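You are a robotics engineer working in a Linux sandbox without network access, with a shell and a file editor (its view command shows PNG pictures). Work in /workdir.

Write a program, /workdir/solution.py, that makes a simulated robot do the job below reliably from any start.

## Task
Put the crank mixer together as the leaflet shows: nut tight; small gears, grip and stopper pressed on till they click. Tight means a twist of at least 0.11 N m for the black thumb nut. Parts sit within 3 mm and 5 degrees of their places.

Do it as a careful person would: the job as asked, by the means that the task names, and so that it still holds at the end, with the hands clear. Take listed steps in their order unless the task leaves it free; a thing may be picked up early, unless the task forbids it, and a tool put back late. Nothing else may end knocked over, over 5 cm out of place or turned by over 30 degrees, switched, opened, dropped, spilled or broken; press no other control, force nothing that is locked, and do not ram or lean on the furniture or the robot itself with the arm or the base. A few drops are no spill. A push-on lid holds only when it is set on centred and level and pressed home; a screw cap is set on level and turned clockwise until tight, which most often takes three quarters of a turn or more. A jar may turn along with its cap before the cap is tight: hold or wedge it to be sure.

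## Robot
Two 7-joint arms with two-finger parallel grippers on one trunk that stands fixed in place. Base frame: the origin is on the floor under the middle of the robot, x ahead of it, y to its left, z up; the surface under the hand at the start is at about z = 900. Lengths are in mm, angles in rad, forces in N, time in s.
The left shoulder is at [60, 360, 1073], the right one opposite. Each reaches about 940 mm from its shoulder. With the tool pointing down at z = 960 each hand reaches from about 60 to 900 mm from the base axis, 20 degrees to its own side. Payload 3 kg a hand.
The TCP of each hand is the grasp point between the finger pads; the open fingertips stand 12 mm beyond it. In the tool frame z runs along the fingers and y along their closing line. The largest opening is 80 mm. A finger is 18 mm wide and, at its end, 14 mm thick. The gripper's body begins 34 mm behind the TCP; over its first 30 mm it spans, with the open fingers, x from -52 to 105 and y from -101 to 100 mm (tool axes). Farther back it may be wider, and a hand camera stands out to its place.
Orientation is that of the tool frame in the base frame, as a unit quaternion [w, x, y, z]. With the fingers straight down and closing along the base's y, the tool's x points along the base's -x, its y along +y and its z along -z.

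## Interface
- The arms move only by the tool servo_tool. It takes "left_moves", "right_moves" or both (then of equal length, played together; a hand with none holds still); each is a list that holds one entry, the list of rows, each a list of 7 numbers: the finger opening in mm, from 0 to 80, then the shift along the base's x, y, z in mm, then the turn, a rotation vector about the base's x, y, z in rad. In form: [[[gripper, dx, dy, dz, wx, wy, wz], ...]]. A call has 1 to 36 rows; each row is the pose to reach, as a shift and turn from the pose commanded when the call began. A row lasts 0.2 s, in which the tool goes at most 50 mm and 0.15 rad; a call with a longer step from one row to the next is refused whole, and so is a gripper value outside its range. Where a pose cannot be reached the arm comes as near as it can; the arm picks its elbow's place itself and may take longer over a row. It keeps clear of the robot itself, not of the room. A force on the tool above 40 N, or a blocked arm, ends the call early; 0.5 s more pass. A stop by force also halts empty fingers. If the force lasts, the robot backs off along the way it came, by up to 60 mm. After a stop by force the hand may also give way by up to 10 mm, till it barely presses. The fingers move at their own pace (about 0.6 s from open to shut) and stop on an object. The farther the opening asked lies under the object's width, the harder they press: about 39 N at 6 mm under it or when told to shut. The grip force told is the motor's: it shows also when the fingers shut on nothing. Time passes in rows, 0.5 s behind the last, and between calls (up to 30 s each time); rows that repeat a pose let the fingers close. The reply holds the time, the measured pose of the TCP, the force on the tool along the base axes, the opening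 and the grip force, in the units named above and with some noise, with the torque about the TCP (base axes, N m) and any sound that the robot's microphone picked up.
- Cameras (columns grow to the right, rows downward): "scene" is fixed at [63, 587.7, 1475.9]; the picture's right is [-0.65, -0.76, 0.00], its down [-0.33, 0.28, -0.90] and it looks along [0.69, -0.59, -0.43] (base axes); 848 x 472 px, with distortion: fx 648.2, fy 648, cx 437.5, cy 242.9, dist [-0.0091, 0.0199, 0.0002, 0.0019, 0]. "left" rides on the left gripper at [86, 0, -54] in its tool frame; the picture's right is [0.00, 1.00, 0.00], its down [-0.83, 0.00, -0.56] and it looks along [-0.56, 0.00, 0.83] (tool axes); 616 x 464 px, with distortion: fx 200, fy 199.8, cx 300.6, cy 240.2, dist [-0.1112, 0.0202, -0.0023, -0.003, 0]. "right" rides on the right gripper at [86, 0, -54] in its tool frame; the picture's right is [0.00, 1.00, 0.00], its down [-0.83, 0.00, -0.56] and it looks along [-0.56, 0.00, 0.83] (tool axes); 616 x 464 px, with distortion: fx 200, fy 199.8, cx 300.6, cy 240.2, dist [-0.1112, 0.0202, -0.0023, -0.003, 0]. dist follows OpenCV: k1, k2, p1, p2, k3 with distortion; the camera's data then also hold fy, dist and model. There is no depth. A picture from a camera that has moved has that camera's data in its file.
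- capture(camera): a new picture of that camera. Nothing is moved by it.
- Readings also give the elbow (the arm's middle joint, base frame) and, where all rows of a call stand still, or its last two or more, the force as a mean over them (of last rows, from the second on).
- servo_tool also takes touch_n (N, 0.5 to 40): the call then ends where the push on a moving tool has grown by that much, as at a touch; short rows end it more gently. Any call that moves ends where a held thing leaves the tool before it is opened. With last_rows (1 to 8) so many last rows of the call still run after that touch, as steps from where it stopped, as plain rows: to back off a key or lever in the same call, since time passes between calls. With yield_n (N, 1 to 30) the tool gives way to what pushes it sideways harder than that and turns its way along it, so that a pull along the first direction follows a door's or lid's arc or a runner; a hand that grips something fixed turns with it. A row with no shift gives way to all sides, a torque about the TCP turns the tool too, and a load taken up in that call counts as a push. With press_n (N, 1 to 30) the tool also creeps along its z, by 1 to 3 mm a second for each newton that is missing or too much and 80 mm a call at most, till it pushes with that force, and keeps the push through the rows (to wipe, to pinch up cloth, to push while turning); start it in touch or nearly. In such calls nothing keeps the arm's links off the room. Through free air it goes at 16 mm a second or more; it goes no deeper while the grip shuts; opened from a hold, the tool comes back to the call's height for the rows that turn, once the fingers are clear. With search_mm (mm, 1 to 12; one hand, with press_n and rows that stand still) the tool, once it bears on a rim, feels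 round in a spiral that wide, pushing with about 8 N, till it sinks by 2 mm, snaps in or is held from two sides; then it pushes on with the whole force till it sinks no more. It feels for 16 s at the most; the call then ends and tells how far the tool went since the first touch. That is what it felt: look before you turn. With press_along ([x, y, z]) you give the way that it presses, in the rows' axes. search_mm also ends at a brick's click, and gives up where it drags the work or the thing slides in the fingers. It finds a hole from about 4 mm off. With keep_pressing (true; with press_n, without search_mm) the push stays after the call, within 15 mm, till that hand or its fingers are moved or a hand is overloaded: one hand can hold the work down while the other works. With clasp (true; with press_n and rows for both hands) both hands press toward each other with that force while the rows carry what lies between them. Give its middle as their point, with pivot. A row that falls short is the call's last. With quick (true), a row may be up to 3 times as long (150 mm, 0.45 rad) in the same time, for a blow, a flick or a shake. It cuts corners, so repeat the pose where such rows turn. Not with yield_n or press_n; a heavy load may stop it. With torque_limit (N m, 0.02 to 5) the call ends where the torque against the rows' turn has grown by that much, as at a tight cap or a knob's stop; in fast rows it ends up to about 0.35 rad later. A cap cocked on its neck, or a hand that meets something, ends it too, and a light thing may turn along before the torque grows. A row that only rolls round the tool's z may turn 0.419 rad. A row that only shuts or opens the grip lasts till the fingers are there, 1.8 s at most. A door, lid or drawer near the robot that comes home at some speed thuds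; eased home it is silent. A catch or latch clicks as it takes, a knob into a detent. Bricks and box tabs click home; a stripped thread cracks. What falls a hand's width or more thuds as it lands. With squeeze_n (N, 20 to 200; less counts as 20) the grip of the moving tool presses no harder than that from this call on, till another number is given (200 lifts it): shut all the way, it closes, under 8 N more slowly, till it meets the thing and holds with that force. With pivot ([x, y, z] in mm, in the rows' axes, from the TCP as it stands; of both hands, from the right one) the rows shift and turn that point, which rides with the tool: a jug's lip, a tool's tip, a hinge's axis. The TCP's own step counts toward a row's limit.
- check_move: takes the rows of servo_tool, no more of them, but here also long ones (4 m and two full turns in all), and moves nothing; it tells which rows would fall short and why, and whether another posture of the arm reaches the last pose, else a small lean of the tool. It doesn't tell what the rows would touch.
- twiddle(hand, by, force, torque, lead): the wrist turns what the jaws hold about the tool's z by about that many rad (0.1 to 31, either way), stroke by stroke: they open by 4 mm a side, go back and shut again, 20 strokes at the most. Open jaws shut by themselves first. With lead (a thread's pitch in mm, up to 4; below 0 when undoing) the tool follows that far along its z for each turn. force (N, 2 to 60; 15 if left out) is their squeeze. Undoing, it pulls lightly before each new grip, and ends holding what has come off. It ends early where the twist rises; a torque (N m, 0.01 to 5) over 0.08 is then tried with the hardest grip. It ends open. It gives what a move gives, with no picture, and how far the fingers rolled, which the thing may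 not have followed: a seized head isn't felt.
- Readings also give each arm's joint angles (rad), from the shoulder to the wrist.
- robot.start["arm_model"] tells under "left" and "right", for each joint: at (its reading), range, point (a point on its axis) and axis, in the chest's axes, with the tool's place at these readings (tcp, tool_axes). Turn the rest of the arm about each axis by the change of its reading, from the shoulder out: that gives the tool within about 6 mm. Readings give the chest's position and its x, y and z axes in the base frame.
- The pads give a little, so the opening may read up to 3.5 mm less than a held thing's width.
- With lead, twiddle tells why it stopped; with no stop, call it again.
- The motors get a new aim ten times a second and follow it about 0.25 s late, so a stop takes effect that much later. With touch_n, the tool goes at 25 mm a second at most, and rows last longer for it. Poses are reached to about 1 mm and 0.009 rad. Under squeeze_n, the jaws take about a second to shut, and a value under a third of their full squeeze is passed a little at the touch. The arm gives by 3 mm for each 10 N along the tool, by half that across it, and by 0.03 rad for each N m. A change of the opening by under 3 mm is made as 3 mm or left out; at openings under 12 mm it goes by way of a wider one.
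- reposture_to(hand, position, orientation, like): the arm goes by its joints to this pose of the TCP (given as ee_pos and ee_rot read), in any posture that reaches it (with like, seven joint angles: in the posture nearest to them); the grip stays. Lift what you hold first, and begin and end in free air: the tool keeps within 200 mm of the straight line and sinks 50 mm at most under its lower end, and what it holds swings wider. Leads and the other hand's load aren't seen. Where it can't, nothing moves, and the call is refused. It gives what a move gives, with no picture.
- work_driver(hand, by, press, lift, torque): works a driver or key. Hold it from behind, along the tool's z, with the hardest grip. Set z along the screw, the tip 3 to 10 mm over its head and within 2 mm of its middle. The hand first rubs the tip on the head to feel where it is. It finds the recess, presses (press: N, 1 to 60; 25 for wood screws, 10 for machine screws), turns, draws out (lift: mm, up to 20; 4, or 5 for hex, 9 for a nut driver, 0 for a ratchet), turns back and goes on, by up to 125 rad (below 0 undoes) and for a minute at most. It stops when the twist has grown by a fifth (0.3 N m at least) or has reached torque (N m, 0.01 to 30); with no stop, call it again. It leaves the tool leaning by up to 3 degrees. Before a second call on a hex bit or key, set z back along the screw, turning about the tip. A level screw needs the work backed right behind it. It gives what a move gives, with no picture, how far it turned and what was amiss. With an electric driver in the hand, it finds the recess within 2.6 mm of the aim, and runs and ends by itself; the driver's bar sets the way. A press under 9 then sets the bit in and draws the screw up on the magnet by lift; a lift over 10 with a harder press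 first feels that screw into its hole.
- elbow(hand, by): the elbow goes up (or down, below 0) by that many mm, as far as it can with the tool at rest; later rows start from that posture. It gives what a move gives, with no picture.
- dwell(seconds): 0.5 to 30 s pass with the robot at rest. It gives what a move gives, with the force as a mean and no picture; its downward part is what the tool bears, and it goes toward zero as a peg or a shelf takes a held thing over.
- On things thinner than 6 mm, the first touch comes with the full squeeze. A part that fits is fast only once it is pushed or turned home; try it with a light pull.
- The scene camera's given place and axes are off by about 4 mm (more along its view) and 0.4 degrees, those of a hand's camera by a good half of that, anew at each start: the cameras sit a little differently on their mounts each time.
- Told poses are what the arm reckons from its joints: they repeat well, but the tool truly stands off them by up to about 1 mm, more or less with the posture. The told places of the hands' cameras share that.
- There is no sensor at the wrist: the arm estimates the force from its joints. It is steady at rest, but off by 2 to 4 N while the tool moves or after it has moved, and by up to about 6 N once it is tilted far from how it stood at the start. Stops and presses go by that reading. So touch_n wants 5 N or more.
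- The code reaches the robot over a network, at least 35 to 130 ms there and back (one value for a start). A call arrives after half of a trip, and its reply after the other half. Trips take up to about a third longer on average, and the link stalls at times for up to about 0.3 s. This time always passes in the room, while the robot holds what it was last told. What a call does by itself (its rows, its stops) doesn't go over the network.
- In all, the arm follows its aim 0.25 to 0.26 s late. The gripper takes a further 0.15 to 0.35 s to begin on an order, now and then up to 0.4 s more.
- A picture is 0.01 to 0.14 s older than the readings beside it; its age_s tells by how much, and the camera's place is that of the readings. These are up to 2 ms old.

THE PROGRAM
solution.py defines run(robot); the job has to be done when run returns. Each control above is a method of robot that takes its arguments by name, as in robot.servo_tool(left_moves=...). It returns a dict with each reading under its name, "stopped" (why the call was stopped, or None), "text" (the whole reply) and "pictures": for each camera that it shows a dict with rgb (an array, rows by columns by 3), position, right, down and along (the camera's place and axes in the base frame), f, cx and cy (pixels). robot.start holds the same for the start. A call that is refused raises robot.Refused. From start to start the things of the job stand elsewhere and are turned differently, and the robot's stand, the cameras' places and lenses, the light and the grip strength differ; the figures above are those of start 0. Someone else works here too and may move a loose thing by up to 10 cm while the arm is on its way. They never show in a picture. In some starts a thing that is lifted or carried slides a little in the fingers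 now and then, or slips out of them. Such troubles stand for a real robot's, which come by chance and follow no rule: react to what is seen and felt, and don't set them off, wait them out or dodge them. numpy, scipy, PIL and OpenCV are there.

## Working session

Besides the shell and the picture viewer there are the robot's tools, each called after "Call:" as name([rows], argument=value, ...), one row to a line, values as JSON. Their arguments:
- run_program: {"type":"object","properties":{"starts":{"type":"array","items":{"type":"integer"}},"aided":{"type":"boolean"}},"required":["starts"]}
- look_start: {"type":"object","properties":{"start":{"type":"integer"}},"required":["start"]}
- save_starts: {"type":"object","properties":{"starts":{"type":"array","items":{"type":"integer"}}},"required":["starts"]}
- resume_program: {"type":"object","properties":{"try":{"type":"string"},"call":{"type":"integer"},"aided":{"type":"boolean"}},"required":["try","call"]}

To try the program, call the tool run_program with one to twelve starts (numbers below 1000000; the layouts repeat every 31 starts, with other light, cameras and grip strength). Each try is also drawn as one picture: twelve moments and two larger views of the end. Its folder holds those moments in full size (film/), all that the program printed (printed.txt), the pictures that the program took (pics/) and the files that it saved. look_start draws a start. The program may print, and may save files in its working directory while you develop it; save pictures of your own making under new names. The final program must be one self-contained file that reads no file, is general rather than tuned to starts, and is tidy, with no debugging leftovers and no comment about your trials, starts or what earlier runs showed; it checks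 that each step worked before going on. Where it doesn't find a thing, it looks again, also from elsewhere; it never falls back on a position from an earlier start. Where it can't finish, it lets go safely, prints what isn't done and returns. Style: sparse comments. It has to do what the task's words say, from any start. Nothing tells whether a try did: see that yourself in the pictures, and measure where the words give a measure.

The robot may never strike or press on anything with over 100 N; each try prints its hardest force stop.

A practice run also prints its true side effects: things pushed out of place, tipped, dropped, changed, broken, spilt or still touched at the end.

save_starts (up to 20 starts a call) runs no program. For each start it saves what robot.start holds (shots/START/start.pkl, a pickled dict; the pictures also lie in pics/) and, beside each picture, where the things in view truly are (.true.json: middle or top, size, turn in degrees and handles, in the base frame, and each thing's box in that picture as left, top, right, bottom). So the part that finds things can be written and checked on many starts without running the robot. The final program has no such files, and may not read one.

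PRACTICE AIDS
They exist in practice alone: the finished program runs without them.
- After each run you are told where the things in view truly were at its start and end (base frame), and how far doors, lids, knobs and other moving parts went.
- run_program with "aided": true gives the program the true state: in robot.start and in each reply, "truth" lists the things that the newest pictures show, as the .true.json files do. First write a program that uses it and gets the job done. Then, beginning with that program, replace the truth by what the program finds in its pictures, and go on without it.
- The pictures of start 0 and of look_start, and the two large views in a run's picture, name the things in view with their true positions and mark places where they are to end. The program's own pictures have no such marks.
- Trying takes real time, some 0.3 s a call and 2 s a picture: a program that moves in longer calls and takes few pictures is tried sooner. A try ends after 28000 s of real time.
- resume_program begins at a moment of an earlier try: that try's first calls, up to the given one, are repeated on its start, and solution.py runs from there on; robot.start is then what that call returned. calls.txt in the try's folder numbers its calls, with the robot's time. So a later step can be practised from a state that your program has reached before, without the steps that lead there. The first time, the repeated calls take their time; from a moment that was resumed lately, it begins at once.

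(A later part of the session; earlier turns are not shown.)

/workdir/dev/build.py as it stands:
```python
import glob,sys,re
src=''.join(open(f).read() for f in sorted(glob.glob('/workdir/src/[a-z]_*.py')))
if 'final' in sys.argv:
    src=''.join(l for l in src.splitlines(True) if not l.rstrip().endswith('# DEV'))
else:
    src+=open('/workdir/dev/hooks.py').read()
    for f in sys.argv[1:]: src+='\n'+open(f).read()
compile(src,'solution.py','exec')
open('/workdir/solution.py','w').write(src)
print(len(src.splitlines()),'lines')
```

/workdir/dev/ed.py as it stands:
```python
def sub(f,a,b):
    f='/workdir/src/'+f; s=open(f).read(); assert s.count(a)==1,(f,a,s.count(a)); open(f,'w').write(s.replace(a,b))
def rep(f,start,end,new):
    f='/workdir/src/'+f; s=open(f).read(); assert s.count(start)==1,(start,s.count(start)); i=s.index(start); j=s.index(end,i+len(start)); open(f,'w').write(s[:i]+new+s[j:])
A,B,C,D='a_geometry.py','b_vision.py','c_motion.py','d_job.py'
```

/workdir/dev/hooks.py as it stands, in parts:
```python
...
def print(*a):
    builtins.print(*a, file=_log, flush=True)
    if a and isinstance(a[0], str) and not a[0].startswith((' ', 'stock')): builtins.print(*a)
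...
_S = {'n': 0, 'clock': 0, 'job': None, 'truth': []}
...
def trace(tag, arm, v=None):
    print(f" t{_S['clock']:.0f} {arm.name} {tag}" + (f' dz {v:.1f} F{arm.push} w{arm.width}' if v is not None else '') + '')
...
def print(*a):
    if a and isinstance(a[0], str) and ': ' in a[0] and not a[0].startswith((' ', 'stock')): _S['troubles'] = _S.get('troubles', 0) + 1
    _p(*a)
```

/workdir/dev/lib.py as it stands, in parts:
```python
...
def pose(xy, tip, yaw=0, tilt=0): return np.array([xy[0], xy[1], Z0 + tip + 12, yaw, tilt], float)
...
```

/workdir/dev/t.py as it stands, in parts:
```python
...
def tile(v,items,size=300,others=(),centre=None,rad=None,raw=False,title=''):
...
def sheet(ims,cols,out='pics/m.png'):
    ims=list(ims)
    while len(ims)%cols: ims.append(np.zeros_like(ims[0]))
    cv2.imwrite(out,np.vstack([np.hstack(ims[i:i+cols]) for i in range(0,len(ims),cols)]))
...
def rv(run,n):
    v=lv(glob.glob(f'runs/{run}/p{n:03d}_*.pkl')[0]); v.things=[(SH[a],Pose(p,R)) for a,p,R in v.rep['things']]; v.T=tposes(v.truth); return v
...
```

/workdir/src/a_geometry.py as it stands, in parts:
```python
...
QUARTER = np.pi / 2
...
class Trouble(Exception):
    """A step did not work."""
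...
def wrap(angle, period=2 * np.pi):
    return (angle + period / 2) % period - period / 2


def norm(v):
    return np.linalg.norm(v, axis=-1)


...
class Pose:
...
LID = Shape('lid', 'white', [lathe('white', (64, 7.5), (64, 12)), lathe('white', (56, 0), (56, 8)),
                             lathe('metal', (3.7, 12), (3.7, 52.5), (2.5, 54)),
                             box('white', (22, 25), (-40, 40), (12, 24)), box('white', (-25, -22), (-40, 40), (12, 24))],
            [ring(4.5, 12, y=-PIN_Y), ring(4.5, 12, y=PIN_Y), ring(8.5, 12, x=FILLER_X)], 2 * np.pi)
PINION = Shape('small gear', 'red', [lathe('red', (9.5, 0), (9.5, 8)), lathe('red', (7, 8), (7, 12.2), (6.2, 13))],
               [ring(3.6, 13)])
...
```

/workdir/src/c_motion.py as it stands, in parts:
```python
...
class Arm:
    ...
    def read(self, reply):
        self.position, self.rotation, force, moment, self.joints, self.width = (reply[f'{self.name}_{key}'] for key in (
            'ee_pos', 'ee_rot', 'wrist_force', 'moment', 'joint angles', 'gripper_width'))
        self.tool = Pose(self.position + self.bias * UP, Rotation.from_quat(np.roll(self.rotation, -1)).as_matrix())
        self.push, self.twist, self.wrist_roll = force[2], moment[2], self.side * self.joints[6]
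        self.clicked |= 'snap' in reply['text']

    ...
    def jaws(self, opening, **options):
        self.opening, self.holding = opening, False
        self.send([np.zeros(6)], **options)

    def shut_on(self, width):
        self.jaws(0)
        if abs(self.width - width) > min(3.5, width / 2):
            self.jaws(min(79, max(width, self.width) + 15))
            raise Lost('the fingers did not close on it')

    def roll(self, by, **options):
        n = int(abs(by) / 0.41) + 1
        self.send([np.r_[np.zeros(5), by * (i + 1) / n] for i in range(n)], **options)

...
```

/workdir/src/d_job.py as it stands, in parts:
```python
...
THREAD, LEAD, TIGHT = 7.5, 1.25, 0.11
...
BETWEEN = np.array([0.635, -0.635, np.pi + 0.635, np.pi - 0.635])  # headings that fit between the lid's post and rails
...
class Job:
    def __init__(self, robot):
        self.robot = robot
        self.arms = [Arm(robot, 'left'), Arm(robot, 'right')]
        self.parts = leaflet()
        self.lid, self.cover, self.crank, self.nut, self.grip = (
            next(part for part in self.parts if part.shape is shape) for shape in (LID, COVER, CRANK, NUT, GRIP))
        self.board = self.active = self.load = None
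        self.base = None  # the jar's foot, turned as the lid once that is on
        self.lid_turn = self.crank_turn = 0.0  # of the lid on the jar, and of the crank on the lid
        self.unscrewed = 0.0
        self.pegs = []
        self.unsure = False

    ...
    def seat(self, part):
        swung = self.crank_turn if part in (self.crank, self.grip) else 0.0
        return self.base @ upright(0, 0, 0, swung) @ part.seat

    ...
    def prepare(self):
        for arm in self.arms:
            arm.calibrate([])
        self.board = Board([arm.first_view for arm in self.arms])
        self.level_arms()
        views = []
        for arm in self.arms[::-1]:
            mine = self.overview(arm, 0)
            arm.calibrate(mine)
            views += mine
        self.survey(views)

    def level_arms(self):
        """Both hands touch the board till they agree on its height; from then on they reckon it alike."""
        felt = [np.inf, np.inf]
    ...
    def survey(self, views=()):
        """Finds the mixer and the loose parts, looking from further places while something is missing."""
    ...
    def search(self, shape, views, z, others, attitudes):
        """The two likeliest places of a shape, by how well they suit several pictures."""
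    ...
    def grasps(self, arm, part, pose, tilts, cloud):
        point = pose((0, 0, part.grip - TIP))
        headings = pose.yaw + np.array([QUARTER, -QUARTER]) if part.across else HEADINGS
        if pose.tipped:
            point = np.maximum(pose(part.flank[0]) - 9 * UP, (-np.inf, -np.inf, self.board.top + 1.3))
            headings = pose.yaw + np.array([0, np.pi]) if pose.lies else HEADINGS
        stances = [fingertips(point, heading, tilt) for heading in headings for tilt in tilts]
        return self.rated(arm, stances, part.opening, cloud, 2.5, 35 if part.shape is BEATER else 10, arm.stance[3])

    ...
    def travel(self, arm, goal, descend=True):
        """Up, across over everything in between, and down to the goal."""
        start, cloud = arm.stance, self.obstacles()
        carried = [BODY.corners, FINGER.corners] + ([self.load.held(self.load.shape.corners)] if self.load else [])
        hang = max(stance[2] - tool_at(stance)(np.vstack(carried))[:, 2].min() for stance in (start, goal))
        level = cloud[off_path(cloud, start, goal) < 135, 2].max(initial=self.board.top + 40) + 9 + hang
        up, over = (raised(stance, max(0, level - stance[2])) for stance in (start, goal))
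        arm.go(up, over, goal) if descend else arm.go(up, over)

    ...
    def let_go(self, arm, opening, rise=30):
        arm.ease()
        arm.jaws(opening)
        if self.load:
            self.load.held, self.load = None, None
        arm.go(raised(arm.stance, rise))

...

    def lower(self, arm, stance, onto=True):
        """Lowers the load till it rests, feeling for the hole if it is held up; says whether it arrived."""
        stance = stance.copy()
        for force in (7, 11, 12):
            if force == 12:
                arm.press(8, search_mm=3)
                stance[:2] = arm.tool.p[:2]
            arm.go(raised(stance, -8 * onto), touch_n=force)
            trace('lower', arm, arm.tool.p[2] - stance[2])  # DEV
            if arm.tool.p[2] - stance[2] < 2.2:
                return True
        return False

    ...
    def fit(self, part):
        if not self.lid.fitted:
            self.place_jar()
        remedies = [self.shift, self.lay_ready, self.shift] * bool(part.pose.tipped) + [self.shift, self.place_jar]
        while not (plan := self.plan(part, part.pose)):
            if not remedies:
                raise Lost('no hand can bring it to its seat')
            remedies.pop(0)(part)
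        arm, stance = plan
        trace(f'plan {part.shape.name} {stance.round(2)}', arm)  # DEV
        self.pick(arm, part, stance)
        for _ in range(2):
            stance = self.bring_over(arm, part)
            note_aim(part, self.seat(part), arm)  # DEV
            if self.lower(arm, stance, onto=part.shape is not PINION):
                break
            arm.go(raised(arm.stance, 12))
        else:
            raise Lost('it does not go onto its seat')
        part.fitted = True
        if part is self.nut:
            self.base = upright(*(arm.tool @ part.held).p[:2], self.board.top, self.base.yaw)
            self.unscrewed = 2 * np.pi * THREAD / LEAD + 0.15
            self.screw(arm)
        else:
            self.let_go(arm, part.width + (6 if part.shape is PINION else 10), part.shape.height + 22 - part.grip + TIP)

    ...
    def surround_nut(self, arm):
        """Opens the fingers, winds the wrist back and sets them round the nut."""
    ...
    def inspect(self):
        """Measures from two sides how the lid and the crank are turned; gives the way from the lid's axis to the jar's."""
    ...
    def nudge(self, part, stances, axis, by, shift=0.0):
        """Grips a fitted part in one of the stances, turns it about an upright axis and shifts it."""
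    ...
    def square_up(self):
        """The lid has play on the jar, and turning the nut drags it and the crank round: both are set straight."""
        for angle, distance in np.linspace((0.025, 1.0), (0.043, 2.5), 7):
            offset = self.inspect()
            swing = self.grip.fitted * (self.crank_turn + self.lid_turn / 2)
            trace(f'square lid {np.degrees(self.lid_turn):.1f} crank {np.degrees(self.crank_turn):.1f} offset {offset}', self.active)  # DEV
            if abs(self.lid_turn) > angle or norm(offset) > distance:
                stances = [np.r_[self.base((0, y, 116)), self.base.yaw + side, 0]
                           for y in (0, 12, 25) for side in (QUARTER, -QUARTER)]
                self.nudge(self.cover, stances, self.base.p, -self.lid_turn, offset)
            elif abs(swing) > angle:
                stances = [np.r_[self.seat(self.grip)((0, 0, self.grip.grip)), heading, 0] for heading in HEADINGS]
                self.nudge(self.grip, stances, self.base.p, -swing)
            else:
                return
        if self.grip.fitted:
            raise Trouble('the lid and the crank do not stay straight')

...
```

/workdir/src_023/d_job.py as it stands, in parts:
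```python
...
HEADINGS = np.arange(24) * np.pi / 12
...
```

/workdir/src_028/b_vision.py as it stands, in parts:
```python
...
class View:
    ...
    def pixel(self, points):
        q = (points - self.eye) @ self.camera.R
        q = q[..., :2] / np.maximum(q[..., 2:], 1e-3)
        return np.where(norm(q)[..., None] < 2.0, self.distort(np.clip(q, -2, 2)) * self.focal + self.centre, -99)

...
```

```bash
cd /workdir; sed -n 4,32p runs/031_start141/log.txt | cut -c1-150; echo ====144; awk '/plan large gear/,/plan grip/' runs/031_start144/log.txt | grep -v stroke | cut -c1-150
```

```text
   #4 track jar L0.57 q0.46 at [659.6  89.7 964.3] yaw 1.0
   #5 track jar L0.57 q0.46 at [648.8  82.1 964.3] yaw 1.0
 t82 left plan beater [ 698.65  214.2  1040.3    -1.57    0.  ]
   #6 check jar L0.58 q0.40 at [650.9  84.2 964.3] yaw 1.0
   #6 part beater L0.00 q0.34 at [700.  214.5 964.3] yaw -0.2
   #7 part beater L0.00 q0.34 at [699.8 215.1 964.3] yaw -0.3
   #9 hold q0.40 steady q0.38  at [ 649.8   55.4 1072.5] yaw 1.2
   #9 track jar L0.92 q0.46 at [649.   82.7 964.3] yaw -0.5
   #10 hold q0.40 steady q0.37  at [ 649.2   55.5 1007.3] yaw -5.8
   #10 track jar L0.89 q0.49 at [649.1  82.4 964.3] yaw -0.3
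   aim off [0.5 0.2] stance [ 648.87   55.27 1083.3    -1.48    0.  ]
 t103 left lower dz 0.6 F0.1 w10.9
   #11 track jar L0.89 q0.40 at [649.   82.6 964.3] yaw -0.8
   #11 fitted 0.36 beater L0.00 q0.36 at [648.7  55.7 973.3] yaw -1.2
 t105 left plan beater [ 783.33  213.87 1040.3    -1.57    0.  ]
   #12 check jar L0.82 q0.50 at [648.3  81.9 964.3] yaw -0.8
   #12 part beater L0.00 q0.35 at [785.  214.7 964.3] yaw -0.4
   #13 part beater L0.00 q0.35 at [784.6 215.  964.3] yaw -0.3
   #15 hold q0.39 steady q0.31  at [ 649.5  111.3 1081.4] yaw -0.5
   #15 track jar L0.72 q0.37 at [649.2  84.1 964.3] yaw 0.2
   #16 hold q0.39 steady q0.27 loose q0.33 [-0.4 -0.1  3.1] pitch -0.0  at [ 649.3  110.5 1007.3] yaw 0.0
   #16 track jar L0.49 q0.40 at [648.9  83.5 964.3] yaw -0.6
   aim off [-0.   0.1] stance [ 649.21  109.   1083.08   -1.57   -0.  ]
 t134 left lower dz 2.7 F0.6 w10.5
 t136 left lower dz 2.7 F-2.3 w10.5
   t152.9 ! the left tool went since the first touch: [-3.1, -1.6, -1.5]
 t154 left lower dz 1.2 F15.3 w10.9
   #17 track jar L0.53 q0.34 at [648.4  82.9 964.3] yaw 4.6
   #17 fitted 0.32 beater L0.00 q0.32 at [646.2 109.2 973.3] yaw 9.7
====144
 t212 left plan large gear [638.95 200.58 995.    -1.57   0.  ]
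   #35 check jar L0.70 q0.47 at [683.8  38.2 964.5] yaw -0.2
   #35 part large gear L0.91 q0.35 at [640.6 201.6 964.5] yaw -0.0
   #36 part large gear L0.86 q0.34 at [640.  202.3 964.5] yaw -0.0
   #38 hold q0.40 steady q0.34  at [ 680.8   36.1 1111.5] yaw -0.2
   #38 track lid L0.89 q0.56 at [ 681.4   36.4 1049.5] yaw -0.7
   aim off [ 0.5 -0.2] stance [ 681.61   36.91 1140.     -1.57    0.  ]
 t230 left lower dz 0.2 F-0.4 w12.9
   #39 track lid L0.78 q0.50 at [ 681.8   35.8 1049.5] yaw -0.0
   #39 fitted 0.89 large gear L0.00 q0.19 at [ 681.7   35.8 1061.5] yaw -0.0
 t232 right plan cover [ 804.04 -120.22  979.5     1.57    0.  ]
   #40 check jar L0.82 q0.58 at [681.8  35.8 964.5] yaw -0.0
   #40 part cover L0.95 q0.74 at [ 804.9 -120.2  964.5] yaw -179.7
   #41 part cover L0.94 q0.72 at [ 805.  -120.4  964.5] yaw -180.0
   #43 hold q0.66 steady q-0.02 loose q0.62 [-1.  -0.  10.4] pitch -0.0 SLID at [ 682.3   36.3 1102.5] yaw 179.8
   #43 track lid L-0.02 q0.19 at [ 686.6   31.7 1049.5] yaw -17.5
   #43 track again lid L0.69 q0.36 at [ 660.5   38.1 1049.5] yaw -122.4
   #44 hold q0.66 steady q-0.20 loose q0.62 [-1.  -0.  10.3] pitch -0.1 SLID at [ 660.5   39.  1112. ] yaw -121.9
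   #44 track lid L0.64 q0.24 at [ 667.4   18.7 1049.5] yaw -112.6
   #45 hold q0.66 steady q-0.00 loose q0.61 [-0.8 -0.1 10.1] pitch -0.1 SLID at [ 667.2   19.4 1111.6] yaw -112.2
   #45 track lid L0.66 q0.23 at [ 673.7    7.4 1049.5] yaw -71.1
cover: the mixer does not stay in place
   #46 hold q0.66 steady q0.01 loose q0.71 [-1.1 -0.1 10.5] pitch -0.2 SLID at [ 808.4 -129.5  993.6] yaw -179.9
 t274 right lower dz -1.2 F-0.4 w57.0
stock top 964.5 bias 0.6 missing [] cpu 28: 
 t293 right plan cover [ 808.41 -130.66  979.5     1.56    0.  ]
   #51 check jar L0.79 q0.53 at [686.   41.2 964.5] yaw -7.2
   #51 part cover L0.94 q0.73 at [ 809.5 -130.8  964.5] yaw 179.7
   #52 part cover L0.94 q0.73 at [ 809.7 -130.6  964.5] yaw 179.8
   #54 hold q0.64 steady q0.52  at [ 684.6   42.8 1111.1] yaw 172.8
   #54 track lid L0.98 q0.59 at [ 684.9   41.9 1049.5] yaw -6.2
   aim off [0.3 0.2] stance [ 685.01   41.86 1124.08    1.47    0.  ]
 t342 right lower dz 0.4 F0.9 w57.3
   #55 track lid L0.94 q0.66 at [ 685.    41.8 1049.5] yaw -5.9
   #55 fitted 1.51 cover L0.76 q0.64 at [ 685.1   41.6 1061.5] yaw -6.0
 t344 right plan crank [664.4  -95.17 978.5    1.58   0.  ]
   #56 check jar L0.76 q0.56 at [685.7  41.8 964.5] yaw -5.9
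   #56 part crank L0.89 q0.66 at [664.4 -95.1 964.5] yaw 0.1
   #57 part crank L0.91 q0.67 at [664.4 -95.3 964.5] yaw 0.0
   #59 hold q0.56 steady q0.51  at [ 685.2   40.4 1111.3] yaw -5.9
   #59 track lid L0.94 q0.70 at [ 685.2   41.8 1049.5] yaw -5.7
   aim off [-0.  -0.1] stance [ 685.19   41.85 1123.55    1.47    0.  ]
 t363 right lower dz 0.3 F-0.3 w22.9
   #60 track lid L0.94 q0.65 at [ 685.1   41.9 1049.5] yaw -5.9
   #60 crank crank L0.00 q0.51 at [ 685.    42.7 1078.5] yaw -5.6
   #60 fitted 1.12 crank L0.00 q0.51 at [ 685.    42.7 1078.5] yaw -5.6
 t365 right plan nut [ 664.46 -230.05  980.5     1.57    0.  ]
   #61 check jar L0.74 q0.48 at [685.1  39.8 964.5] yaw -5.9
   #61 part nut L0.75 q0.67 at [ 664.7 -230.8  964.5] yaw -0.0
   #62 part nut L0.83 q0.72 at [ 664.6 -230.6  964.5] yaw 0.0
   #64 hold q0.59 steady q0.49  at [ 685.    41.6 1113.3] yaw -0.2
   #64 track lid L0.94 q0.65 at [ 685.4   41.9 1049.5] yaw -5.9
   aim off [-0.4 -0.8] stance [ 685.32   41.92 1125.83    1.57   -0.  ]
 t384 right lower dz -0.1 F1.4 w21.0
 t492 right twist 0.313 idle 0.003 dz 144.3 F9.3 w20.9
   #65 track lid L0.92 q0.64 at [ 686.4   41.5 1049.5] yaw -18.0
   #65 fitted 1.16 nut L0.00 q0.67 at [ 686.7   42.  1092. ] yaw -18.0
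   #66 track lid L0.94 q0.67 at [ 685.6   41.2 1049.5] yaw -17.5
   #66 crank crank L0.00 q0.44 at [ 686.2   41.  1078.5] yaw -17.6
   #66 foot jar L0.18 q0.61 at [686.8  41.4 964.5] yaw -17.5
   #67 track lid L0.95 q0.66 at [ 685.8   41.8 1049.5] yaw -17.1
   #67 crank crank L0.88 q0.46 at [ 685.8   41.1 1078.5] yaw -17.5
   #67 foot jar L0.13 q0.56 at [685.9  40.6 964.5] yaw -17.1
 t507 right square lid -6.0 crank -0.3 offset [ 0.66 -0.5   0.  ]
   #68 track lid L0.95 q0.67 at [ 686.    40.6 1049.5] yaw -12.3
   #68 crank crank L0.00 q0.45 at [ 686.5   40.5 1078.5] yaw -11.2
   #68 foot jar L0.18 q0.60 at [686.1  41.4 964.5] yaw -12.3
   #69 track lid L0.95 q0.65 at [ 686.6   41.4 1049.5] yaw -12.4
   #69 crank crank L0.88 q0.46 at [ 686.5   40.5 1078.5] yaw -11.0
   #69 foot jar L0.14 q0.55 at [686.   40.5 964.5] yaw -12.4
 t527 right square lid -1.1 crank 1.2 offset [-0.25 -0.05  0.  ]
 t527 right plan grip [ 803.99 -230.19  993.5     0.52    0.  ]
```

```bash
cd /workdir; cat > /tmp/v1.py <<'E'
exec(open('dev/t.py').read())
ims=[]
for n in (43,44,45,54):
    v=rv('031_start144',n)
    ims+= [tile(v,[(LID,Pose())],400,raw=True,centre=v.pixel(v.tool((0,0,35))),rad=170)]
sheet(ims,4)
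E
python3 /tmp/v1.py; grep -h 'lower dz' runs/02[1-8]_*/log.txt runs/031*/log.txt | awk '{if ($5>1.8 && $5<9) print}' | tr '\n' ';'; echo; grep -h SLID runs/031*/log.txt | cut -c1-100 | sort -u -k5,5;  grep -H -A1 'left the tool' runs/031*/log.txt | cut -c1-110; grep -h 'wandered' runs/031*/log.txt | wc -l
```

```text
 t174 left lower dz 6.6 F1.3 w12.7; t175 left lower dz 6.6 F12.1 w12.7; t734 right lower dz 6.0 F-0.1 w19.5; t736 right lower dz 5.9 F0.2 w19.5; t754 right lower dz 3.8 F0.9 w19.5; t763 right lower dz 6.9 F-0.4 w19.5; t765 right lower dz 6.4 F0.0 w19.5; t784 right lower dz 4.6 F-0.8 w19.5; t870 right lower dz 5.8 F-0.3 w19.5; t871 right lower dz 5.8 F0.1 w19.5; t890 right lower dz 4.2 F0.4 w19.5; t899 right lower dz 3.8 F0.9 w19.5; t901 right lower dz 3.6 F-0.4 w19.5; t919 right lower dz 2.3 F-0.7 w19.5; t933 right lower dz 2.6 F-1.0 w19.5; t934 right lower dz 2.5 F-0.1 w19.5; t1026 right lower dz 6.4 F0.8 w19.5; t1027 right lower dz 6.3 F-0.2 w19.5; t1046 right lower dz 4.0 F0.8 w19.5; t1074 right lower dz 7.7 F0.3 w19.5; t1161 right lower dz 3.5 F-0.4 w13.7; t1162 right lower dz 3.5 F0.1 w13.7; t827 right lower dz 5.9 F1.6 w19.2; t828 right lower dz 5.9 F1.3 w19.2; t847 right lower dz 4.2 F2.4 w19.4; t856 right lower dz 8.6 F-1.0 w19.4; t875 right lower dz 7.2 F1.2 w19.4; t134 left lower dz 2.7 F0.6 w10.5; t136 left lower dz 2.7 F-2.3 w10.5;
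   #45 hold q0.66 steady q-0.00 loose q0.61 [-0.8 -0.1 10.1] pitch -0.1 SLID at [ 667.2   19.4 1111.
   #43 hold q0.66 steady q-0.02 loose q0.62 [-1.  -0.  10.4] pitch -0.0 SLID at [ 682.3   36.3 1102.
   #44 hold q0.66 steady q-0.20 loose q0.62 [-1.  -0.  10.3] pitch -0.1 SLID at [ 660.5   39.  1112.
   #46 hold q0.66 steady q0.01 loose q0.71 [-1.1 -0.1 10.5] pitch -0.2 SLID at [ 808.4 -129.5  993.6
   #36 hold q0.37 steady q0.09 loose q0.38 [-1.1 -0.2  5.8] pitch -0.0 SLID at [ 659.7   38.4 1106.6
runs/031_start142/log.txt:   t129.3 ! stopped in row 5 (left hand): the held thing left the tool; the commande
runs/031_start142/log.txt-lid: it slipped out of the fingers
--
runs/031_start144/log.txt:   t572.4 ! heard: thud stopped in row 10 (right hand): the held thing left the tool
runs/031_start144/log.txt-stopper: it slipped out of the fingers
--
runs/031_start146/log.txt:   t463.1 ! stopped in row 5 (right hand): the held thing left the tool; the command
runs/031_start146/log.txt-grip: it slipped out of the fingers
--
runs/031_start147/log.txt:   t130.9 ! stopped in row 5 (left hand): the held thing left the tool; the commande
runs/031_start147/log.txt-lid: it slipped out of the fingers
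--
runs/031_start147/log.txt:   t187.6 ! heard: thud stopped in row 8 (left hand): the held thing left the tool; 
runs/031_start147/log.txt-lid: it slipped out of the fingers
0
```

View /workdir/pics/m.png

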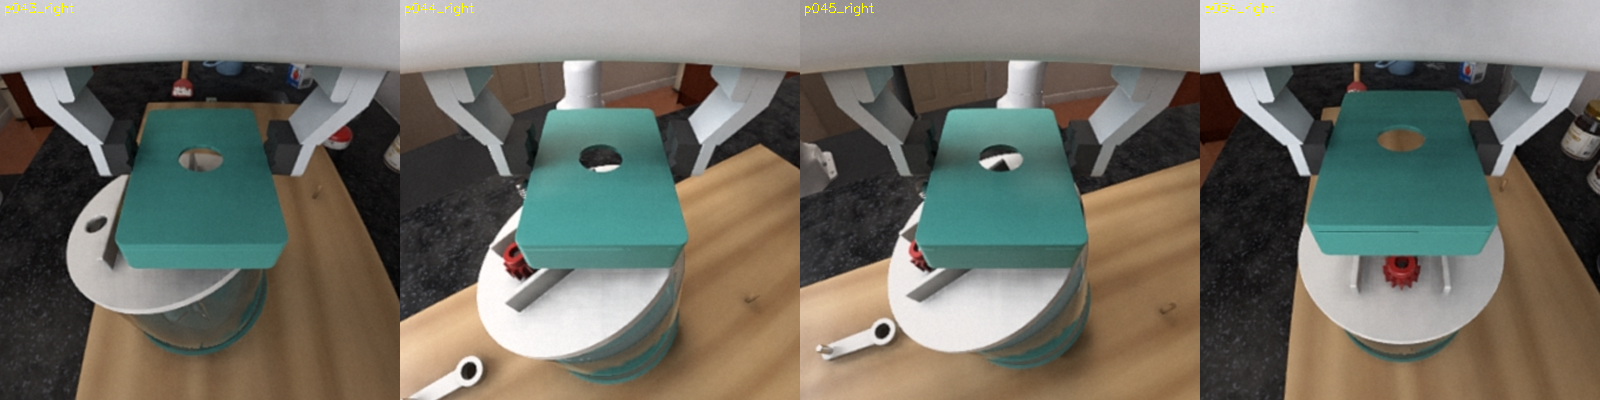

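```bash
cd /workdir; python3 - <<'E'
import re,glob
for f in sorted(glob.glob('runs/028_*/log.txt')+glob.glob('runs/031_*/log.txt')):
    L=open(f).read().split('\n')
    idx=[i for i,l in enumerate(L) if ' twist ' in l]
    if not idx: continue
    before=[l for l in L[:idx[0]] if 'track lid' in l][-1].split('yaw')[-1]
    after=[l for l in L[idx[-1]:] if 'track lid' in l][0].split('yaw')[-1]
    print(f[5:-8],[re.search('twist.*',L[i]).group(0) for i in idx],'lid turned %.1f'%(float(after)-float(before)))
E
```

```text
028_start124 ['twist 0.284 idle 0.086 dz 143.9 F6.4 w21.1'] lid turned -8.8
028_start125 ['twist 0.406 idle -0.092 dz 146.5 F7.6 w20.9'] lid turned -7.7
028_start126 ['twist 0.209 idle 0.031 dz 145.6 F7.0 w21.3'] lid turned -8.0
028_start128 ['twist 0.222 idle 0.021 dz 143.2 F6.2 w21.1'] lid turned -7.7
028_start129 ['twist 0.380 idle -0.127 dz 143.7 F6.9 w20.9'] lid turned -12.0
028_start130 ['twist 0.404 idle -0.027 dz 143.9 F6.3 w21.1'] lid turned -9.4
028_start131 ['twist 0.321 idle -0.117 dz 143.1 F8.0 w21.0'] lid turned -8.8
028_start132 ['twist 0.245 idle -0.010 dz 144.0 F6.4 w21.0'] lid turned -7.7
028_start133 ['twist 0.333 idle -0.148 dz 143.3 F6.3 w21.1'] lid turned -8.4
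028_start135 ['twist 0.206 idle 0.231 dz 145.1 F7.8 w20.7'] lid turned -26.4
031_start136 ['twist 0.311 idle -0.006 dz 144.1 F6.8 w21.2'] lid turned -8.7
031_start137 ['twist 0.216 idle -0.029 dz 144.0 F8.7 w21.1'] lid turned -8.9
031_start138 ['twist 0.319 idle 0.076 dz 143.9 F6.4 w20.9'] lid turned -17.7
031_start139 ['twist 0.326 idle -0.078 dz 143.6 F5.8 w21.2'] lid turned -8.6
031_start140 ['twist 0.396 idle -0.160 dz 143.4 F7.8 w21.1'] lid turned -7.4
031_start141 ['twist 0.336 idle -0.013 dz 144.8 F6.8 w20.7'] lid turned -14.7
031_start142 ['twist 0.221 idle 0.031 dz 143.9 F7.0 w21.1'] lid turned -8.9
031_start143 ['twist 0.343 idle -0.029 dz 143.7 F9.6 w21.0'] lid turned -12.1
031_start144 ['twist 0.313 idle 0.003 dz 144.3 F9.3 w20.9'] lid turned -12.1
031_start145 ['twist 0.281 idle 0.046 dz 144.2 F5.5 w21.0'] lid turned -7.0
031_start146 ['twist 0.349 idle -0.129 dz 143.8 F6.9 w21.2'] lid turned -7.3
031_start147 ['twist 0.299 idle -0.109 dz 143.8 F7.0 w21.1'] lid turned -10.5
```

```bash
cd /workdir; python3 - <<'E'
exec(open('dev/ed.py').read())
sub(D,'''        """Up, across over everything in between, and down to the goal."""''','''        """Up, across over everything in between, and down to the goal. A load gets room to slide in the fingers."""''')
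sub(D,'''.max(initial=self.board.top + 40) + 9 + hang''','''.max(initial=self.board.top + 40) + hang + (22 if self.load else 9)''')
sub(D,'''    def lower(self, arm, stance, onto=True):''','''    def lower(self, arm, stance, within=4.5, onto=True):''')
sub(D,'''stance[2] < 2.2:
                return True''','''stance[2] < within:
                return True''')
sub(D,'''self.lower(arm, stance, onto=part.shape is not PINION)''','''self.lower(arm, stance, min(4.5, (part.entry - part.release) / 4), onto=part.shape is not PINION)''')
sub(D,'''        headings = pose.yaw + np.array([QUARTER, -QUARTER]) if part.across else HEADINGS
''','''        headings = pose.yaw + np.array([QUARTER, -QUARTER]) if part.across else HEADINGS
        if part.shape is PINION:
            headings = np.r_[self.base.yaw + BETWEEN, HEADINGS]
''')
rep(D,'''        """The lid has play on the jar, and turning''','''            elif abs(swing) > angle:''','''        """Turning the nut drags the crank round, the lid through its play, and at times the jar: all are set straight."""
        for angle, distance in np.linspace((0.025, 1.0), (0.043, 2.5), 7):
            offset = self.inspect()
            spun = wrap(self.base.yaw - self.lid_turn - self.first_yaw)
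            swing = self.grip.fitted * (self.crank_turn + self.lid_turn / 2)
            trace(f'square jar {np.degrees(spun):.1f} lid {np.degrees(self.lid_turn):.1f} crank {np.degrees(self.crank_turn):.1f} offset {offset}', self.active)  # DEV
            stances = [np.r_[self.base((0, y, 116)), self.base.yaw + side, 0]
                       for y in (0, 12, 25) for side in (QUARTER, -QUARTER)]
            if abs(spun) > 0.35:
                self.nudge(self.cover, stances, self.base.p, -0.6 * np.sign(spun))
            elif abs(self.lid_turn) > angle or norm(offset) > distance:
                self.nudge(self.cover, stances, self.base.p, -self.lid_turn, offset)
''')
sub(D,'''        self.survey(views)

''','''        self.survey(views)
        self.first_yaw = self.base.yaw

''')
sub(D,'''        self.unscrewed = 0.0
''','''        self.first_yaw = self.unscrewed = 0.0
''')
E
grep -n -B2 -A28 'def square_up' src/d_job.py | head -60; grep -n -A12 'def best_stance' src/d_job.py >/dev/null
cat > dev/x_spin.py <<'E'
_tighten0 = Job.tighten
def tighten(self):
    _tighten0(self)
    arm = self.active
    self.surround_nut(arm); arm.shut_on(21); arm.roll(-0.45); self.let_go(arm, 34)
Job.tighten = tighten
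E
python3 dev/build.py dev/x_spin.py
```

```text
788-        self.let_go(arm, part.width + 12, 35)
789-
790:    def square_up(self):
791-        """Turning the nut drags the crank round, the lid through its play, and at times the jar: all are set straight."""
792-        for angle, distance in np.linspace((0.025, 1.0), (0.043, 2.5), 7):
793-            offset = self.inspect()
794-            spun = wrap(self.base.yaw - self.lid_turn - self.first_yaw)
795-            swing = self.grip.fitted * (self.crank_turn + self.lid_turn / 2)
796-            trace(f'square jar {np.degrees(spun):.1f} lid {np.degrees(self.lid_turn):.1f} crank {np.degrees(self.crank_turn):.1f} offset {offset}', self.active)  # DEV
797-            stances = [np.r_[self.base((0, y, 116)), self.base.yaw + side, 0]
798-                       for y in (0, 12, 25) for side in (QUARTER, -QUARTER)]
799-            if abs(spun) > 0.35:
800-                self.nudge(self.cover, stances, self.base.p, -0.6 * np.sign(spun))
801-            elif abs(self.lid_turn) > angle or norm(offset) > distance:
802-                self.nudge(self.cover, stances, self.base.p, -self.lid_turn, offset)
803-            elif abs(swing) > angle:
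804-                stances = [np.r_[self.seat(self.grip)((0, 0, self.grip.grip)), heading, 0] for heading in HEADINGS]
805-                self.nudge(self.grip, stances, self.base.p, -swing)
806-            else:
807-                return
808-        if self.grip.fitted:
809-            raise Trouble('the lid and the crank do not stay straight')
810-
811-    def recover(self):
812-        """Frees the hand after a step that failed, and looks afresh where something is not as it was."""
813-        arm, part = self.active, self.load
814-        if part and arm.holding and not part.fitted:
815-            stance = None if part.shape is BEATER else self.free_stance(arm, part, part.held)
816-            self.put_down(arm, part, part.taken if stance is None else stance)
817-        elif part:
818-            part.upset = self.unsure = True
1720 lines
```

```bash
cd /workdir; python3 - <<'E'
exec(open('dev/ed.py').read())
sub(D,'''        self.first_yaw = self.base.yaw

''','''
''')
sub(D,'''        self.first_yaw = self.unscrewed = 0.0
''','''        self.jar_yaw = 0.0  # as it stood before the nut was turned
        self.unscrewed = 0.0
''')
sub(D,'''            self.unscrewed = 2 * np.pi * THREAD''','''            self.jar_yaw = self.base.yaw - self.lid_turn
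            self.unscrewed = 2 * np.pi * THREAD''')
sub(D,'self.lid_turn - self.first_yaw','self.lid_turn - self.jar_yaw')
E
python3 dev/build.py dev/x_spin.py; grep -h -B1 'has been moved' runs/0[23]*/log.txt | grep part | cut -c1-100 | head -20
```

```text
1721 lines
   #41 part cover L0.97 q0.75 err [-10.9   0.8   0.1] yaw 0.5
   #72 part grip L0.65 q0.51 err [ 4.7 -0.1 -4.7] tilt 180 LIES -145 (-101.0)
   #79 part grip L0.89 q0.54 err [-1.7 -0.4  0.3] tilt 180
   #80 part grip L0.68 q0.47 err [ 5.  -0.3 -4.7] tilt 180 LIES -145 (36.0)
   #87 part grip L0.89 q0.53 err [-1.7 -1.   0.3] tilt 180
   #88 part grip L0.67 q0.47 err [ 4.7 -0.2 -4.7] tilt 180 LIES -145 (-175.0)
   #95 part grip L0.87 q0.54 err [-1.5 -0.3  0.3] tilt 180
   #96 part grip L0.64 q0.45 err [ 6.  -1.2 -4.7] tilt 180 LIES 34 (-30.0)
   #64 part cover L0.95 q0.73 err [-0.5  0.5  0.1] yaw 0.2
   #110 part stopper L0.86 q0.61 err [-0.3  0.2  0.6] tilt 180 TIPPED2 -146 (42.0)
   #95 part stopper L0.83 q0.56 err [-1.1  1.2  0.8] tilt 180 TIPPED2 -31 (-23.0)
   #63 part stopper L0.96 q0.66 at [ 769.7 -269.4  964.6] yaw -0.0
   #39 part cover L0.93 q0.70 at [ 677.6 -147.   964.4] yaw -1.2
   #46 part crank L0.82 q0.56 at [ 607.1 -197.3  964.4] yaw -15.4
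   #58 part grip L0.86 q0.57 at [ 793.8 -380.5  964.4] yaw -0.0
   #28 part small gear L0.84 q0.49 at [560.1 307.5 965.1] yaw 0.0
   #72 part grip L0.88 q0.67 at [ 735.7 -164.9  964.2] yaw 0.0
```

Call:
run_program(starts=[138,144], aided=true)

```text
start 138: the program ran to its end; ended at 612 s after 367 calls; force stops 0; side effects: none; picture: runs/032_start138/film.png
truly, at the start (base frame, mm): mixer jar middle [710.0, -60.0, 1010.0], turned -90.0 degrees; wire beater middle [835.0, 65.0, 1013.0], turned -90.0 degrees; wire beater middle [750.0, 65.0, 1013.0], turned -90.0 degrees; geared lid middle [780.0, 215.0, 991.0], turned -90.0 degrees; large yellow gear middle [640.0, 100.0, 979.0], turned -90.0 degrees; gear cover middle [805.0, -220.0, 973.0], turned -90.0 degrees; white crank middle [665.0, -219.0, 976.0], turned -90.0 degrees; small red gear middle [640.0, 255.0, 970.0], turned -90.0 degrees; small red gear middle [640.0, 190.0, 970.0], turned -90.0 degrees; black thumb nut middle [665.0, -330.0, 972.0], turned -90.0 degrees; red crank grip middle [805.0, -330.0, 980.0], turned -90.0 degrees; teal stopper middle [735.0, -395.0, 974.0], turned -90.0 degrees; pastry board middle [735.0, -60.0, 942.0], turned -90.0 degrees
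truly, at the end (base frame, mm): mixer jar middle [669.0, -34.0, 1010.0], turned -106.0 degrees; wire beater middle [677.0, -8.0, 1022.0], turned 163.0 degrees; geared lid middle [669.0, -34.0, 1076.0], turned -106.0 degrees; large yellow gear middle [669.0, -33.0, 1076.0], turned -106.0 degrees; gear cover middle [669.0, -34.0, 1070.0], turned -107.0 degrees; white crank middle [662.0, -57.0, 1091.0], turned -106.0 degrees; small red gear middle [677.0, -8.0, 1068.0], turned -107.0 degrees; small red gear middle [661.0, -60.0, 1068.0], turned -109.0 degrees; black thumb nut middle [669.0, -34.0, 1100.0], turned -106.0 degrees; red crank grip middle [655.0, -84.0, 1103.0], turned -92.0 degrees; teal stopper middle [626.0, -21.0, 1065.0], turned -90.0 degrees; kitchen scale tare button middle [714.0, 365.0, 919.0], slid to -0.0 (shut 0.0, open 2.0); silicone spatula middle [640.0, 620.0, 906.0], turned -90.0 degrees; kitchen scale middle [800.0, 420.0, 909.0], turned -90.0 degrees
truly, parts that move: kitchen scale tare button slides from 0 (shut) to 2 (open) mm: -0 at the start, -0 to -0 on the way, -0 at the end; dial turns from 0 (shut) to 355 (open) degrees: 0 at the start, 0 to 0 on the way, 0 at the end
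The mixer is assembled.

start 144: the program ran to its end; ended at 551 s after 338 calls; force stops 0; side effects: none; picture: runs/032_start144/film.png
truly, at the start (base frame, mm): mixer jar middle [710.0, 40.0, 1010.0], turned -90.0 degrees; wire beater middle [835.0, 165.0, 1013.0], turned -90.0 degrees; wire beater middle [750.0, 165.0, 1013.0], turned -90.0 degrees; geared lid middle [780.0, 315.0, 991.0], turned -90.0 degrees; large yellow gear middle [640.0, 200.0, 979.0], turned -90.0 degrees; gear cover middle [805.0, -120.0, 973.0], turned -90.0 degrees; white crank middle [665.0, -119.0, 976.0], turned -90.0 degrees; small red gear middle [640.0, 355.0, 970.0], turned -90.0 degrees; small red gear middle [640.0, 290.0, 970.0], turned -90.0 degrees; black thumb nut middle [665.0, -230.0, 972.0], turned -90.0 degrees; red crank grip middle [805.0, -230.0, 980.0], turned -90.0 degrees; teal stopper middle [735.0, -295.0, 974.0], turned -90.0 degrees; pastry board middle [735.0, 40.0, 942.0], turned -90.0 degrees; kitchen scale tare button middle [714.0, 465.0, 919.0], slid to -0.0 (shut 0.0, open 2.0)
truly, at the end (base frame, mm): mixer jar middle [682.0, 34.0, 1010.0], turned -108.0 degrees; wire beater middle [691.0, 59.0, 1023.0], turned -109.0 degrees; wire beater middle [674.0, 8.0, 1022.0], turned -110.0 degrees; geared lid middle [683.0, 34.0, 1076.0], turned -109.0 degrees; large yellow gear middle [683.0, 34.0, 1076.0], turned -110.0 degrees; gear cover middle [683.0, 34.0, 1070.0], turned -108.0 degrees; white crank middle [675.0, 11.0, 1091.0], turned -108.0 degrees; small red gear middle [691.0, 59.0, 1068.0], turned -110.0 degrees; small red gear middle [674.0, 8.0, 1068.0], turned -111.0 degrees; black thumb nut middle [683.0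, 34.0, 1100.0], turned -110.0 degrees; red crank grip middle [666.0, -16.0, 1103.0], turned -90.0 degrees; teal stopper middle [640.0, 49.0, 1065.0], turned -91.0 degrees; kitchen scale tare button middle [714.0, 465.0, 919.0], slid to -0.0 (shut 0.0, open 2.0)
truly, parts that move: kitchen scale tare button slides from 0 (shut) to 2 (open) mm: -0 at the start, -0 to -0 on the way, -0 at the end; dial turns from 0 (shut) to 355 (open) degrees: 0 at the start, 0 to 0 on the way, 0 at the end
The mixer is assembled.
```

```bash
cd /workdir; for s in 138 144; do grep -E 'square|twist|!|lower|: ' runs/032_start$s/log.txt | grep -v snap | cut -c1-120 | sed -n 2,40p; awk '/plan large gear/,/plan grip/' runs/032_start$s/log.txt | grep -E 'track lid' | cut -c1-80 | head -14; done
```

```text
 t100 left lower dz 0.9 F-0.7 w10.8
 t124 left lower dz 0.5 F2.3 w10.8
 t146 left lower dz -0.2 F-0.3 w7.2
 t166 left lower dz 0.0 F-0.8 w15.4
 t196 left lower dz 0.4 F2.6 w15.6
 t228 left lower dz -0.1 F-0.2 w13.0
 t256 right lower dz 6.8 F-0.5 w57.1
 t258 right lower dz 6.2 F-0.9 w57.1
   t275.0 ! the right tool went since the first touch: [-1.6, -2.1, -0.1]
 t276 right lower dz 5.3 F1.9 w57.1
 t285 right lower dz -0.9 F2.4 w57.1
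 t309 right lower dz 0.4 F1.2 w23.0
 t332 right lower dz -0.0 F1.8 w21.1
 t440 right twist 0.459 idle -0.021 dz 144.7 F6.9 w20.9
 t464 right square jar -36.3 lid -6.0 crank -0.4 offset [ 0.12 -0.45  0.  ]
 t484 right square jar -16.3 lid 5.7 crank 0.5 offset [ 0.07 -0.42  0.  ]
 t504 right square jar -16.3 lid 0.2 crank 0.3 offset [ 0.53 -0.46  0.  ]
 t528 right lower dz 0.6 F3.1 w20.6
 t566 right lower dz 0.4 F1.0 w19.7
 t588 right square jar -16.3 lid -0.1 crank 2.3 offset [ 0.05 -0.5   0.  ]
 t607 right square jar -16.3 lid -0.1 crank 0.4 offset [ 0.44 -0.5   0.  ]
   #39 track lid L0.94 q0.58 err [-0.1  0.4  0.4] yaw -0.7
   #40 track lid L0.93 q0.58 err [0.3 0.4 0.4] yaw -1.1
   #41 track lid L0.85 q0.52 err [-0.3 -0.1  0.4] yaw 0.3
   #45 track lid L0.97 q0.58 err [-0.5  0.3  0.4] yaw 1.2
   #46 track lid L0.98 q0.55 err [-0.5  0.5  0.4] yaw 1.2
   #47 track lid L0.97 q0.59 err [-0.7  0.6  0.4] yaw -0.8
   #48 track lid L0.88 q0.60 err [-0.5 -0.5  0.4] yaw 0.5
   #52 track lid L0.92 q0.59 err [-1.  -0.4  0.4] yaw -0.1
   #53 track lid L0.91 q0.62 err [-0.7 -0.3  0.4] yaw 0.5
   #54 track lid L0.91 q0.56 err [-1.  -0.4  0.4] yaw 0.0
   #58 track lid L0.91 q0.55 err [-0.8 -0.6  0.4] yaw 0.0
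   #59 track lid L0.90 q0.57 err [-0.7 -0.5  0.4] yaw 0.2
   #60 track lid L0.88 q0.57 err [-0.1  0.8  0.4] yaw -0.4
   #61 track lid L0.95 q0.58 err [-1.8 -0.2  0.4] yaw -0.3
 t101 left lower dz -0.1 F1.2 w10.8
 t128 left lower dz -0.6 F0.9 w10.6
 t150 left lower dz -0.0 F0.7 w7.0
 t171 left lower dz 0.6 F0.6 w15.5
 t202 left lower dz -0.5 F0.4 w15.4
 t234 left lower dz -0.4 F0.2 w12.9
 t263 right lower dz -0.1 F0.4 w57.3
 t286 right lower dz 0.3 F1.4 w22.9
 t309 right lower dz -0.0 F0.3 w21.0
 t418 right twist 0.334 idle -0.019 dz 143.7 F6.4 w21.0
 t442 right square jar -18.3 lid -6.0 crank -0.8 offset [ 0.2  -0.35  0.  ]
 t462 right square jar -18.3 lid -0.8 crank -0.7 offset [-0.15 -0.45  0.  ]
 t485 right lower dz 0.9 F1.9 w20.6
 t518 right lower dz 0.3 F1.1 w19.5
 t545 right square jar -18.3 lid -1.2 crank 1.1 offset [-0.33 -0.65  0.  ]
   #39 track lid L0.93 q0.56 err [-0.7  0.9  0.5] yaw -0.4
   #40 track lid L0.88 q0.57 err [-0.7  0.8  0.5] yaw -0.7
   #41 track lid L0.78 q0.51 err [-0.1  0.4  0.5] yaw -0.5
   #45 track lid L0.98 q0.61 err [-1.1  0.1  0.5] yaw 0.2
   #46 track lid L0.98 q0.61 err [-0.9 -0.   0.5] yaw 0.3
   #47 track lid L0.94 q0.65 err [-0.9 -0.1  0.5] yaw 0.6
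   #51 track lid L0.93 q0.68 err [-1.6 -0.2  0.5] yaw 0.6
   #52 track lid L0.94 q0.70 err [-0.9 -0.1  0.5] yaw 0.6
   #53 track lid L0.94 q0.65 err [-1.  -0.1  0.5] yaw 0.6
   #57 track lid L0.94 q0.64 err [-0.9 -0.2  0.5] yaw 0.5
   #58 track lid L0.94 q0.66 err [-0.7 -0.   0.5] yaw 0.5
   #59 track lid L0.90 q0.63 err [-0.1  0.4  0.5] yaw -0.7
   #60 track lid L0.95 q0.65 err [-0.9  0.2  0.5] yaw 0.1
   #61 track lid L0.87 q0.64 err [-0.  -0.2  0.5] yaw 0.7
```

```bash
cd /workdir; awk '/plan cover/,/plan crank/' runs/032_start138/log.txt | cut -c1-130;  awk '/plan cover/,/plan crank/' runs/031_start138/log.txt | cut -c1-130; grep -h -B3 'lower dz.*w5[67]' runs/02[1256]_*/log.txt | grep -E 'hold|track' | sed -E 's/.*(hold|track).*err/\1/' | paste - - | cut -c1-100
```

```text
 t230 right plan cover [ 803.99 -220.26  979.4     1.57    0.  ]
   #42 part cover L0.94 q0.65 err [-0.7  0.1  0.4] yaw 0.0
   #43 part cover L0.94 q0.66 err [-0.9  0.   0.4] yaw -0.1
   #45 hold q0.55 steady q0.48  err [-1.4 -0.1  1. ] yaw 0.2
   #45 track lid L0.97 q0.58 err [-0.5  0.3  0.4] yaw 1.2
   #46 hold q0.55 steady q0.47  err [-1.7  0.   1.4] yaw 0.2
   #46 track lid L0.98 q0.55 err [-0.5  0.5  0.4] yaw 1.2
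   aim off [-0.3 -0.1] stance [ 669.55  -34.02 1123.72    1.59   -0.  ]
 t256 right lower dz 6.8 F-0.5 w57.1
 t258 right lower dz 6.2 F-0.9 w57.1
   t275.0 ! the right tool went since the first touch: [-1.6, -2.1, -0.1]
 t276 right lower dz 5.3 F1.9 w57.1
   #47 hold q0.55 steady q-0.04 loose q0.55 [-0.7  0.2  6.2] pitch 0.2 SLID err [-0.2  0.6  0.5] yaw 0.1
   #47 track lid L0.97 q0.59 err [-0.7  0.6  0.4] yaw -0.8
   aim off [-0.6  0.1] stance [ 667.45  -35.1  1129.74    1.57    0.  ]
 t285 right lower dz -0.9 F2.4 w57.1
   #48 track lid L0.88 q0.60 err [-0.5 -0.5  0.4] yaw 0.5
   #48 fitted 1.42 cover L0.75 q0.55 err [-0.5 -0.2  0.4] yaw -0.3
 t287 right plan crank [ 664.43 -195.2   978.4     1.57    0.  ]
 t230 right plan cover [ 803.67 -220.21  979.4     1.57    0.  ]
   #40 part cover L0.94 q0.67 at [ 804.8 -220.5  964.4] yaw 0.0
   #41 part cover L0.94 q0.67 at [ 805.  -220.4  964.4] yaw -0.0
   #43 hold q0.59 steady q0.52  at [ 670.9  -32.7 1111.1] yaw -0.1
   #43 track lid L0.98 q0.56 at [ 670.4  -33.5 1049.4] yaw 0.8
   aim off [ 0.6 -0.5] stance [ 670.7   -33.54 1124.36    1.58    0.  ]
 t255 right lower dz 0.2 F1.0 w57.4
   #44 track lid L0.94 q0.59 at [ 670.9  -34.1 1049.4] yaw 1.1
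   #44 fitted 1.42 cover L0.79 q0.55 at [ 671.1  -33.7 1061.4] yaw 0.8
 t257 right plan crank [ 664.11 -194.93  978.4     1.57    0.  ]
hold [-1.9 -0.1  0.7] yaw -0.4	track [-0.8 -0.1  0.2] yaw 0.8
hold [ 0.3 -0.8 -0.1] yaw 0.3	track [ 0.4 -0.2  0.2] yaw -0.4
hold [0.2 0.5 1.1] yaw -0.7	track [0.3 0.7 0.3] yaw -1.0
hold [1.3 0.3 0.7] yaw -0.1	track [-0.8 -0.6  0.2] yaw 1.3
hold [-0.7 -0.3  0.3] yaw 0.4	track [-0.6 -0.1  0.4] yaw 2.3
hold [0.5 0.5 1.6] yaw -0.2	track [0.8 0.7 1.1] yaw 1.4
hold [-0.8 -0.5 -1.5] yaw 0.4	track [-1.2 -0.7 -0.6] yaw 0.7
hold [ 1.2  0.1 -1.1] yaw -0.7	track [-0.7  0.4 -0. ] yaw 0.6
hold [-0.1 -0.2  0.3] yaw 0.5	track [-0.3 -0.1  0. ] yaw 0.6
hold [-1.4 -0.1  0.7] yaw -0.2	track [-1.3 -0.2  0.3] yaw 0.2
hold [-0.4 -0.5  0.6] yaw 0.1	track [-0.5  0.6  0.1] yaw 0.9
hold [-1.5 -0.1  0.6] yaw -0.0	track [-1.4 -0.1  0.3] yaw 0.5
```

```bash
cd /workdir; python3 - <<'E'
exec(open('dev/ed.py').read())
sub(D,'''            part.upset = self.unsure = True
            self.let_go(arm, part.opening)
''','''            # Lost right over its seat, a part has most likely dropped into place; this is checked next.
            in_place = part is not self.nut and norm((arm.tool.p - self.seat(part).p)[:2]) < 4
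            part.fitted |= in_place
            part.upset, self.unsure = True, not in_place
            self.let_go(arm, part.opening)
''')
E
cat > dev/x_drop.py <<'E'
_bring0 = Job.bring_over
_S['most'] = 12
def bring_over(self, arm, part):
    s = _bring0(self, arm, part)
    todo = _S.setdefault('todo', {1, 3, 5, 9} if self.base.p[0] > 675 else {2, 4, 6, 7, 10})
    i = self.parts.index(part)
    if i in todo:
        todo.discard(i); arm.jaws(part.opening)
        raise Trouble('it slipped out of the fingers (dev)')
    return s
Job.bring_over = bring_over
E
python3 dev/build.py dev/x_drop.py
```

```text
1729 lines
```

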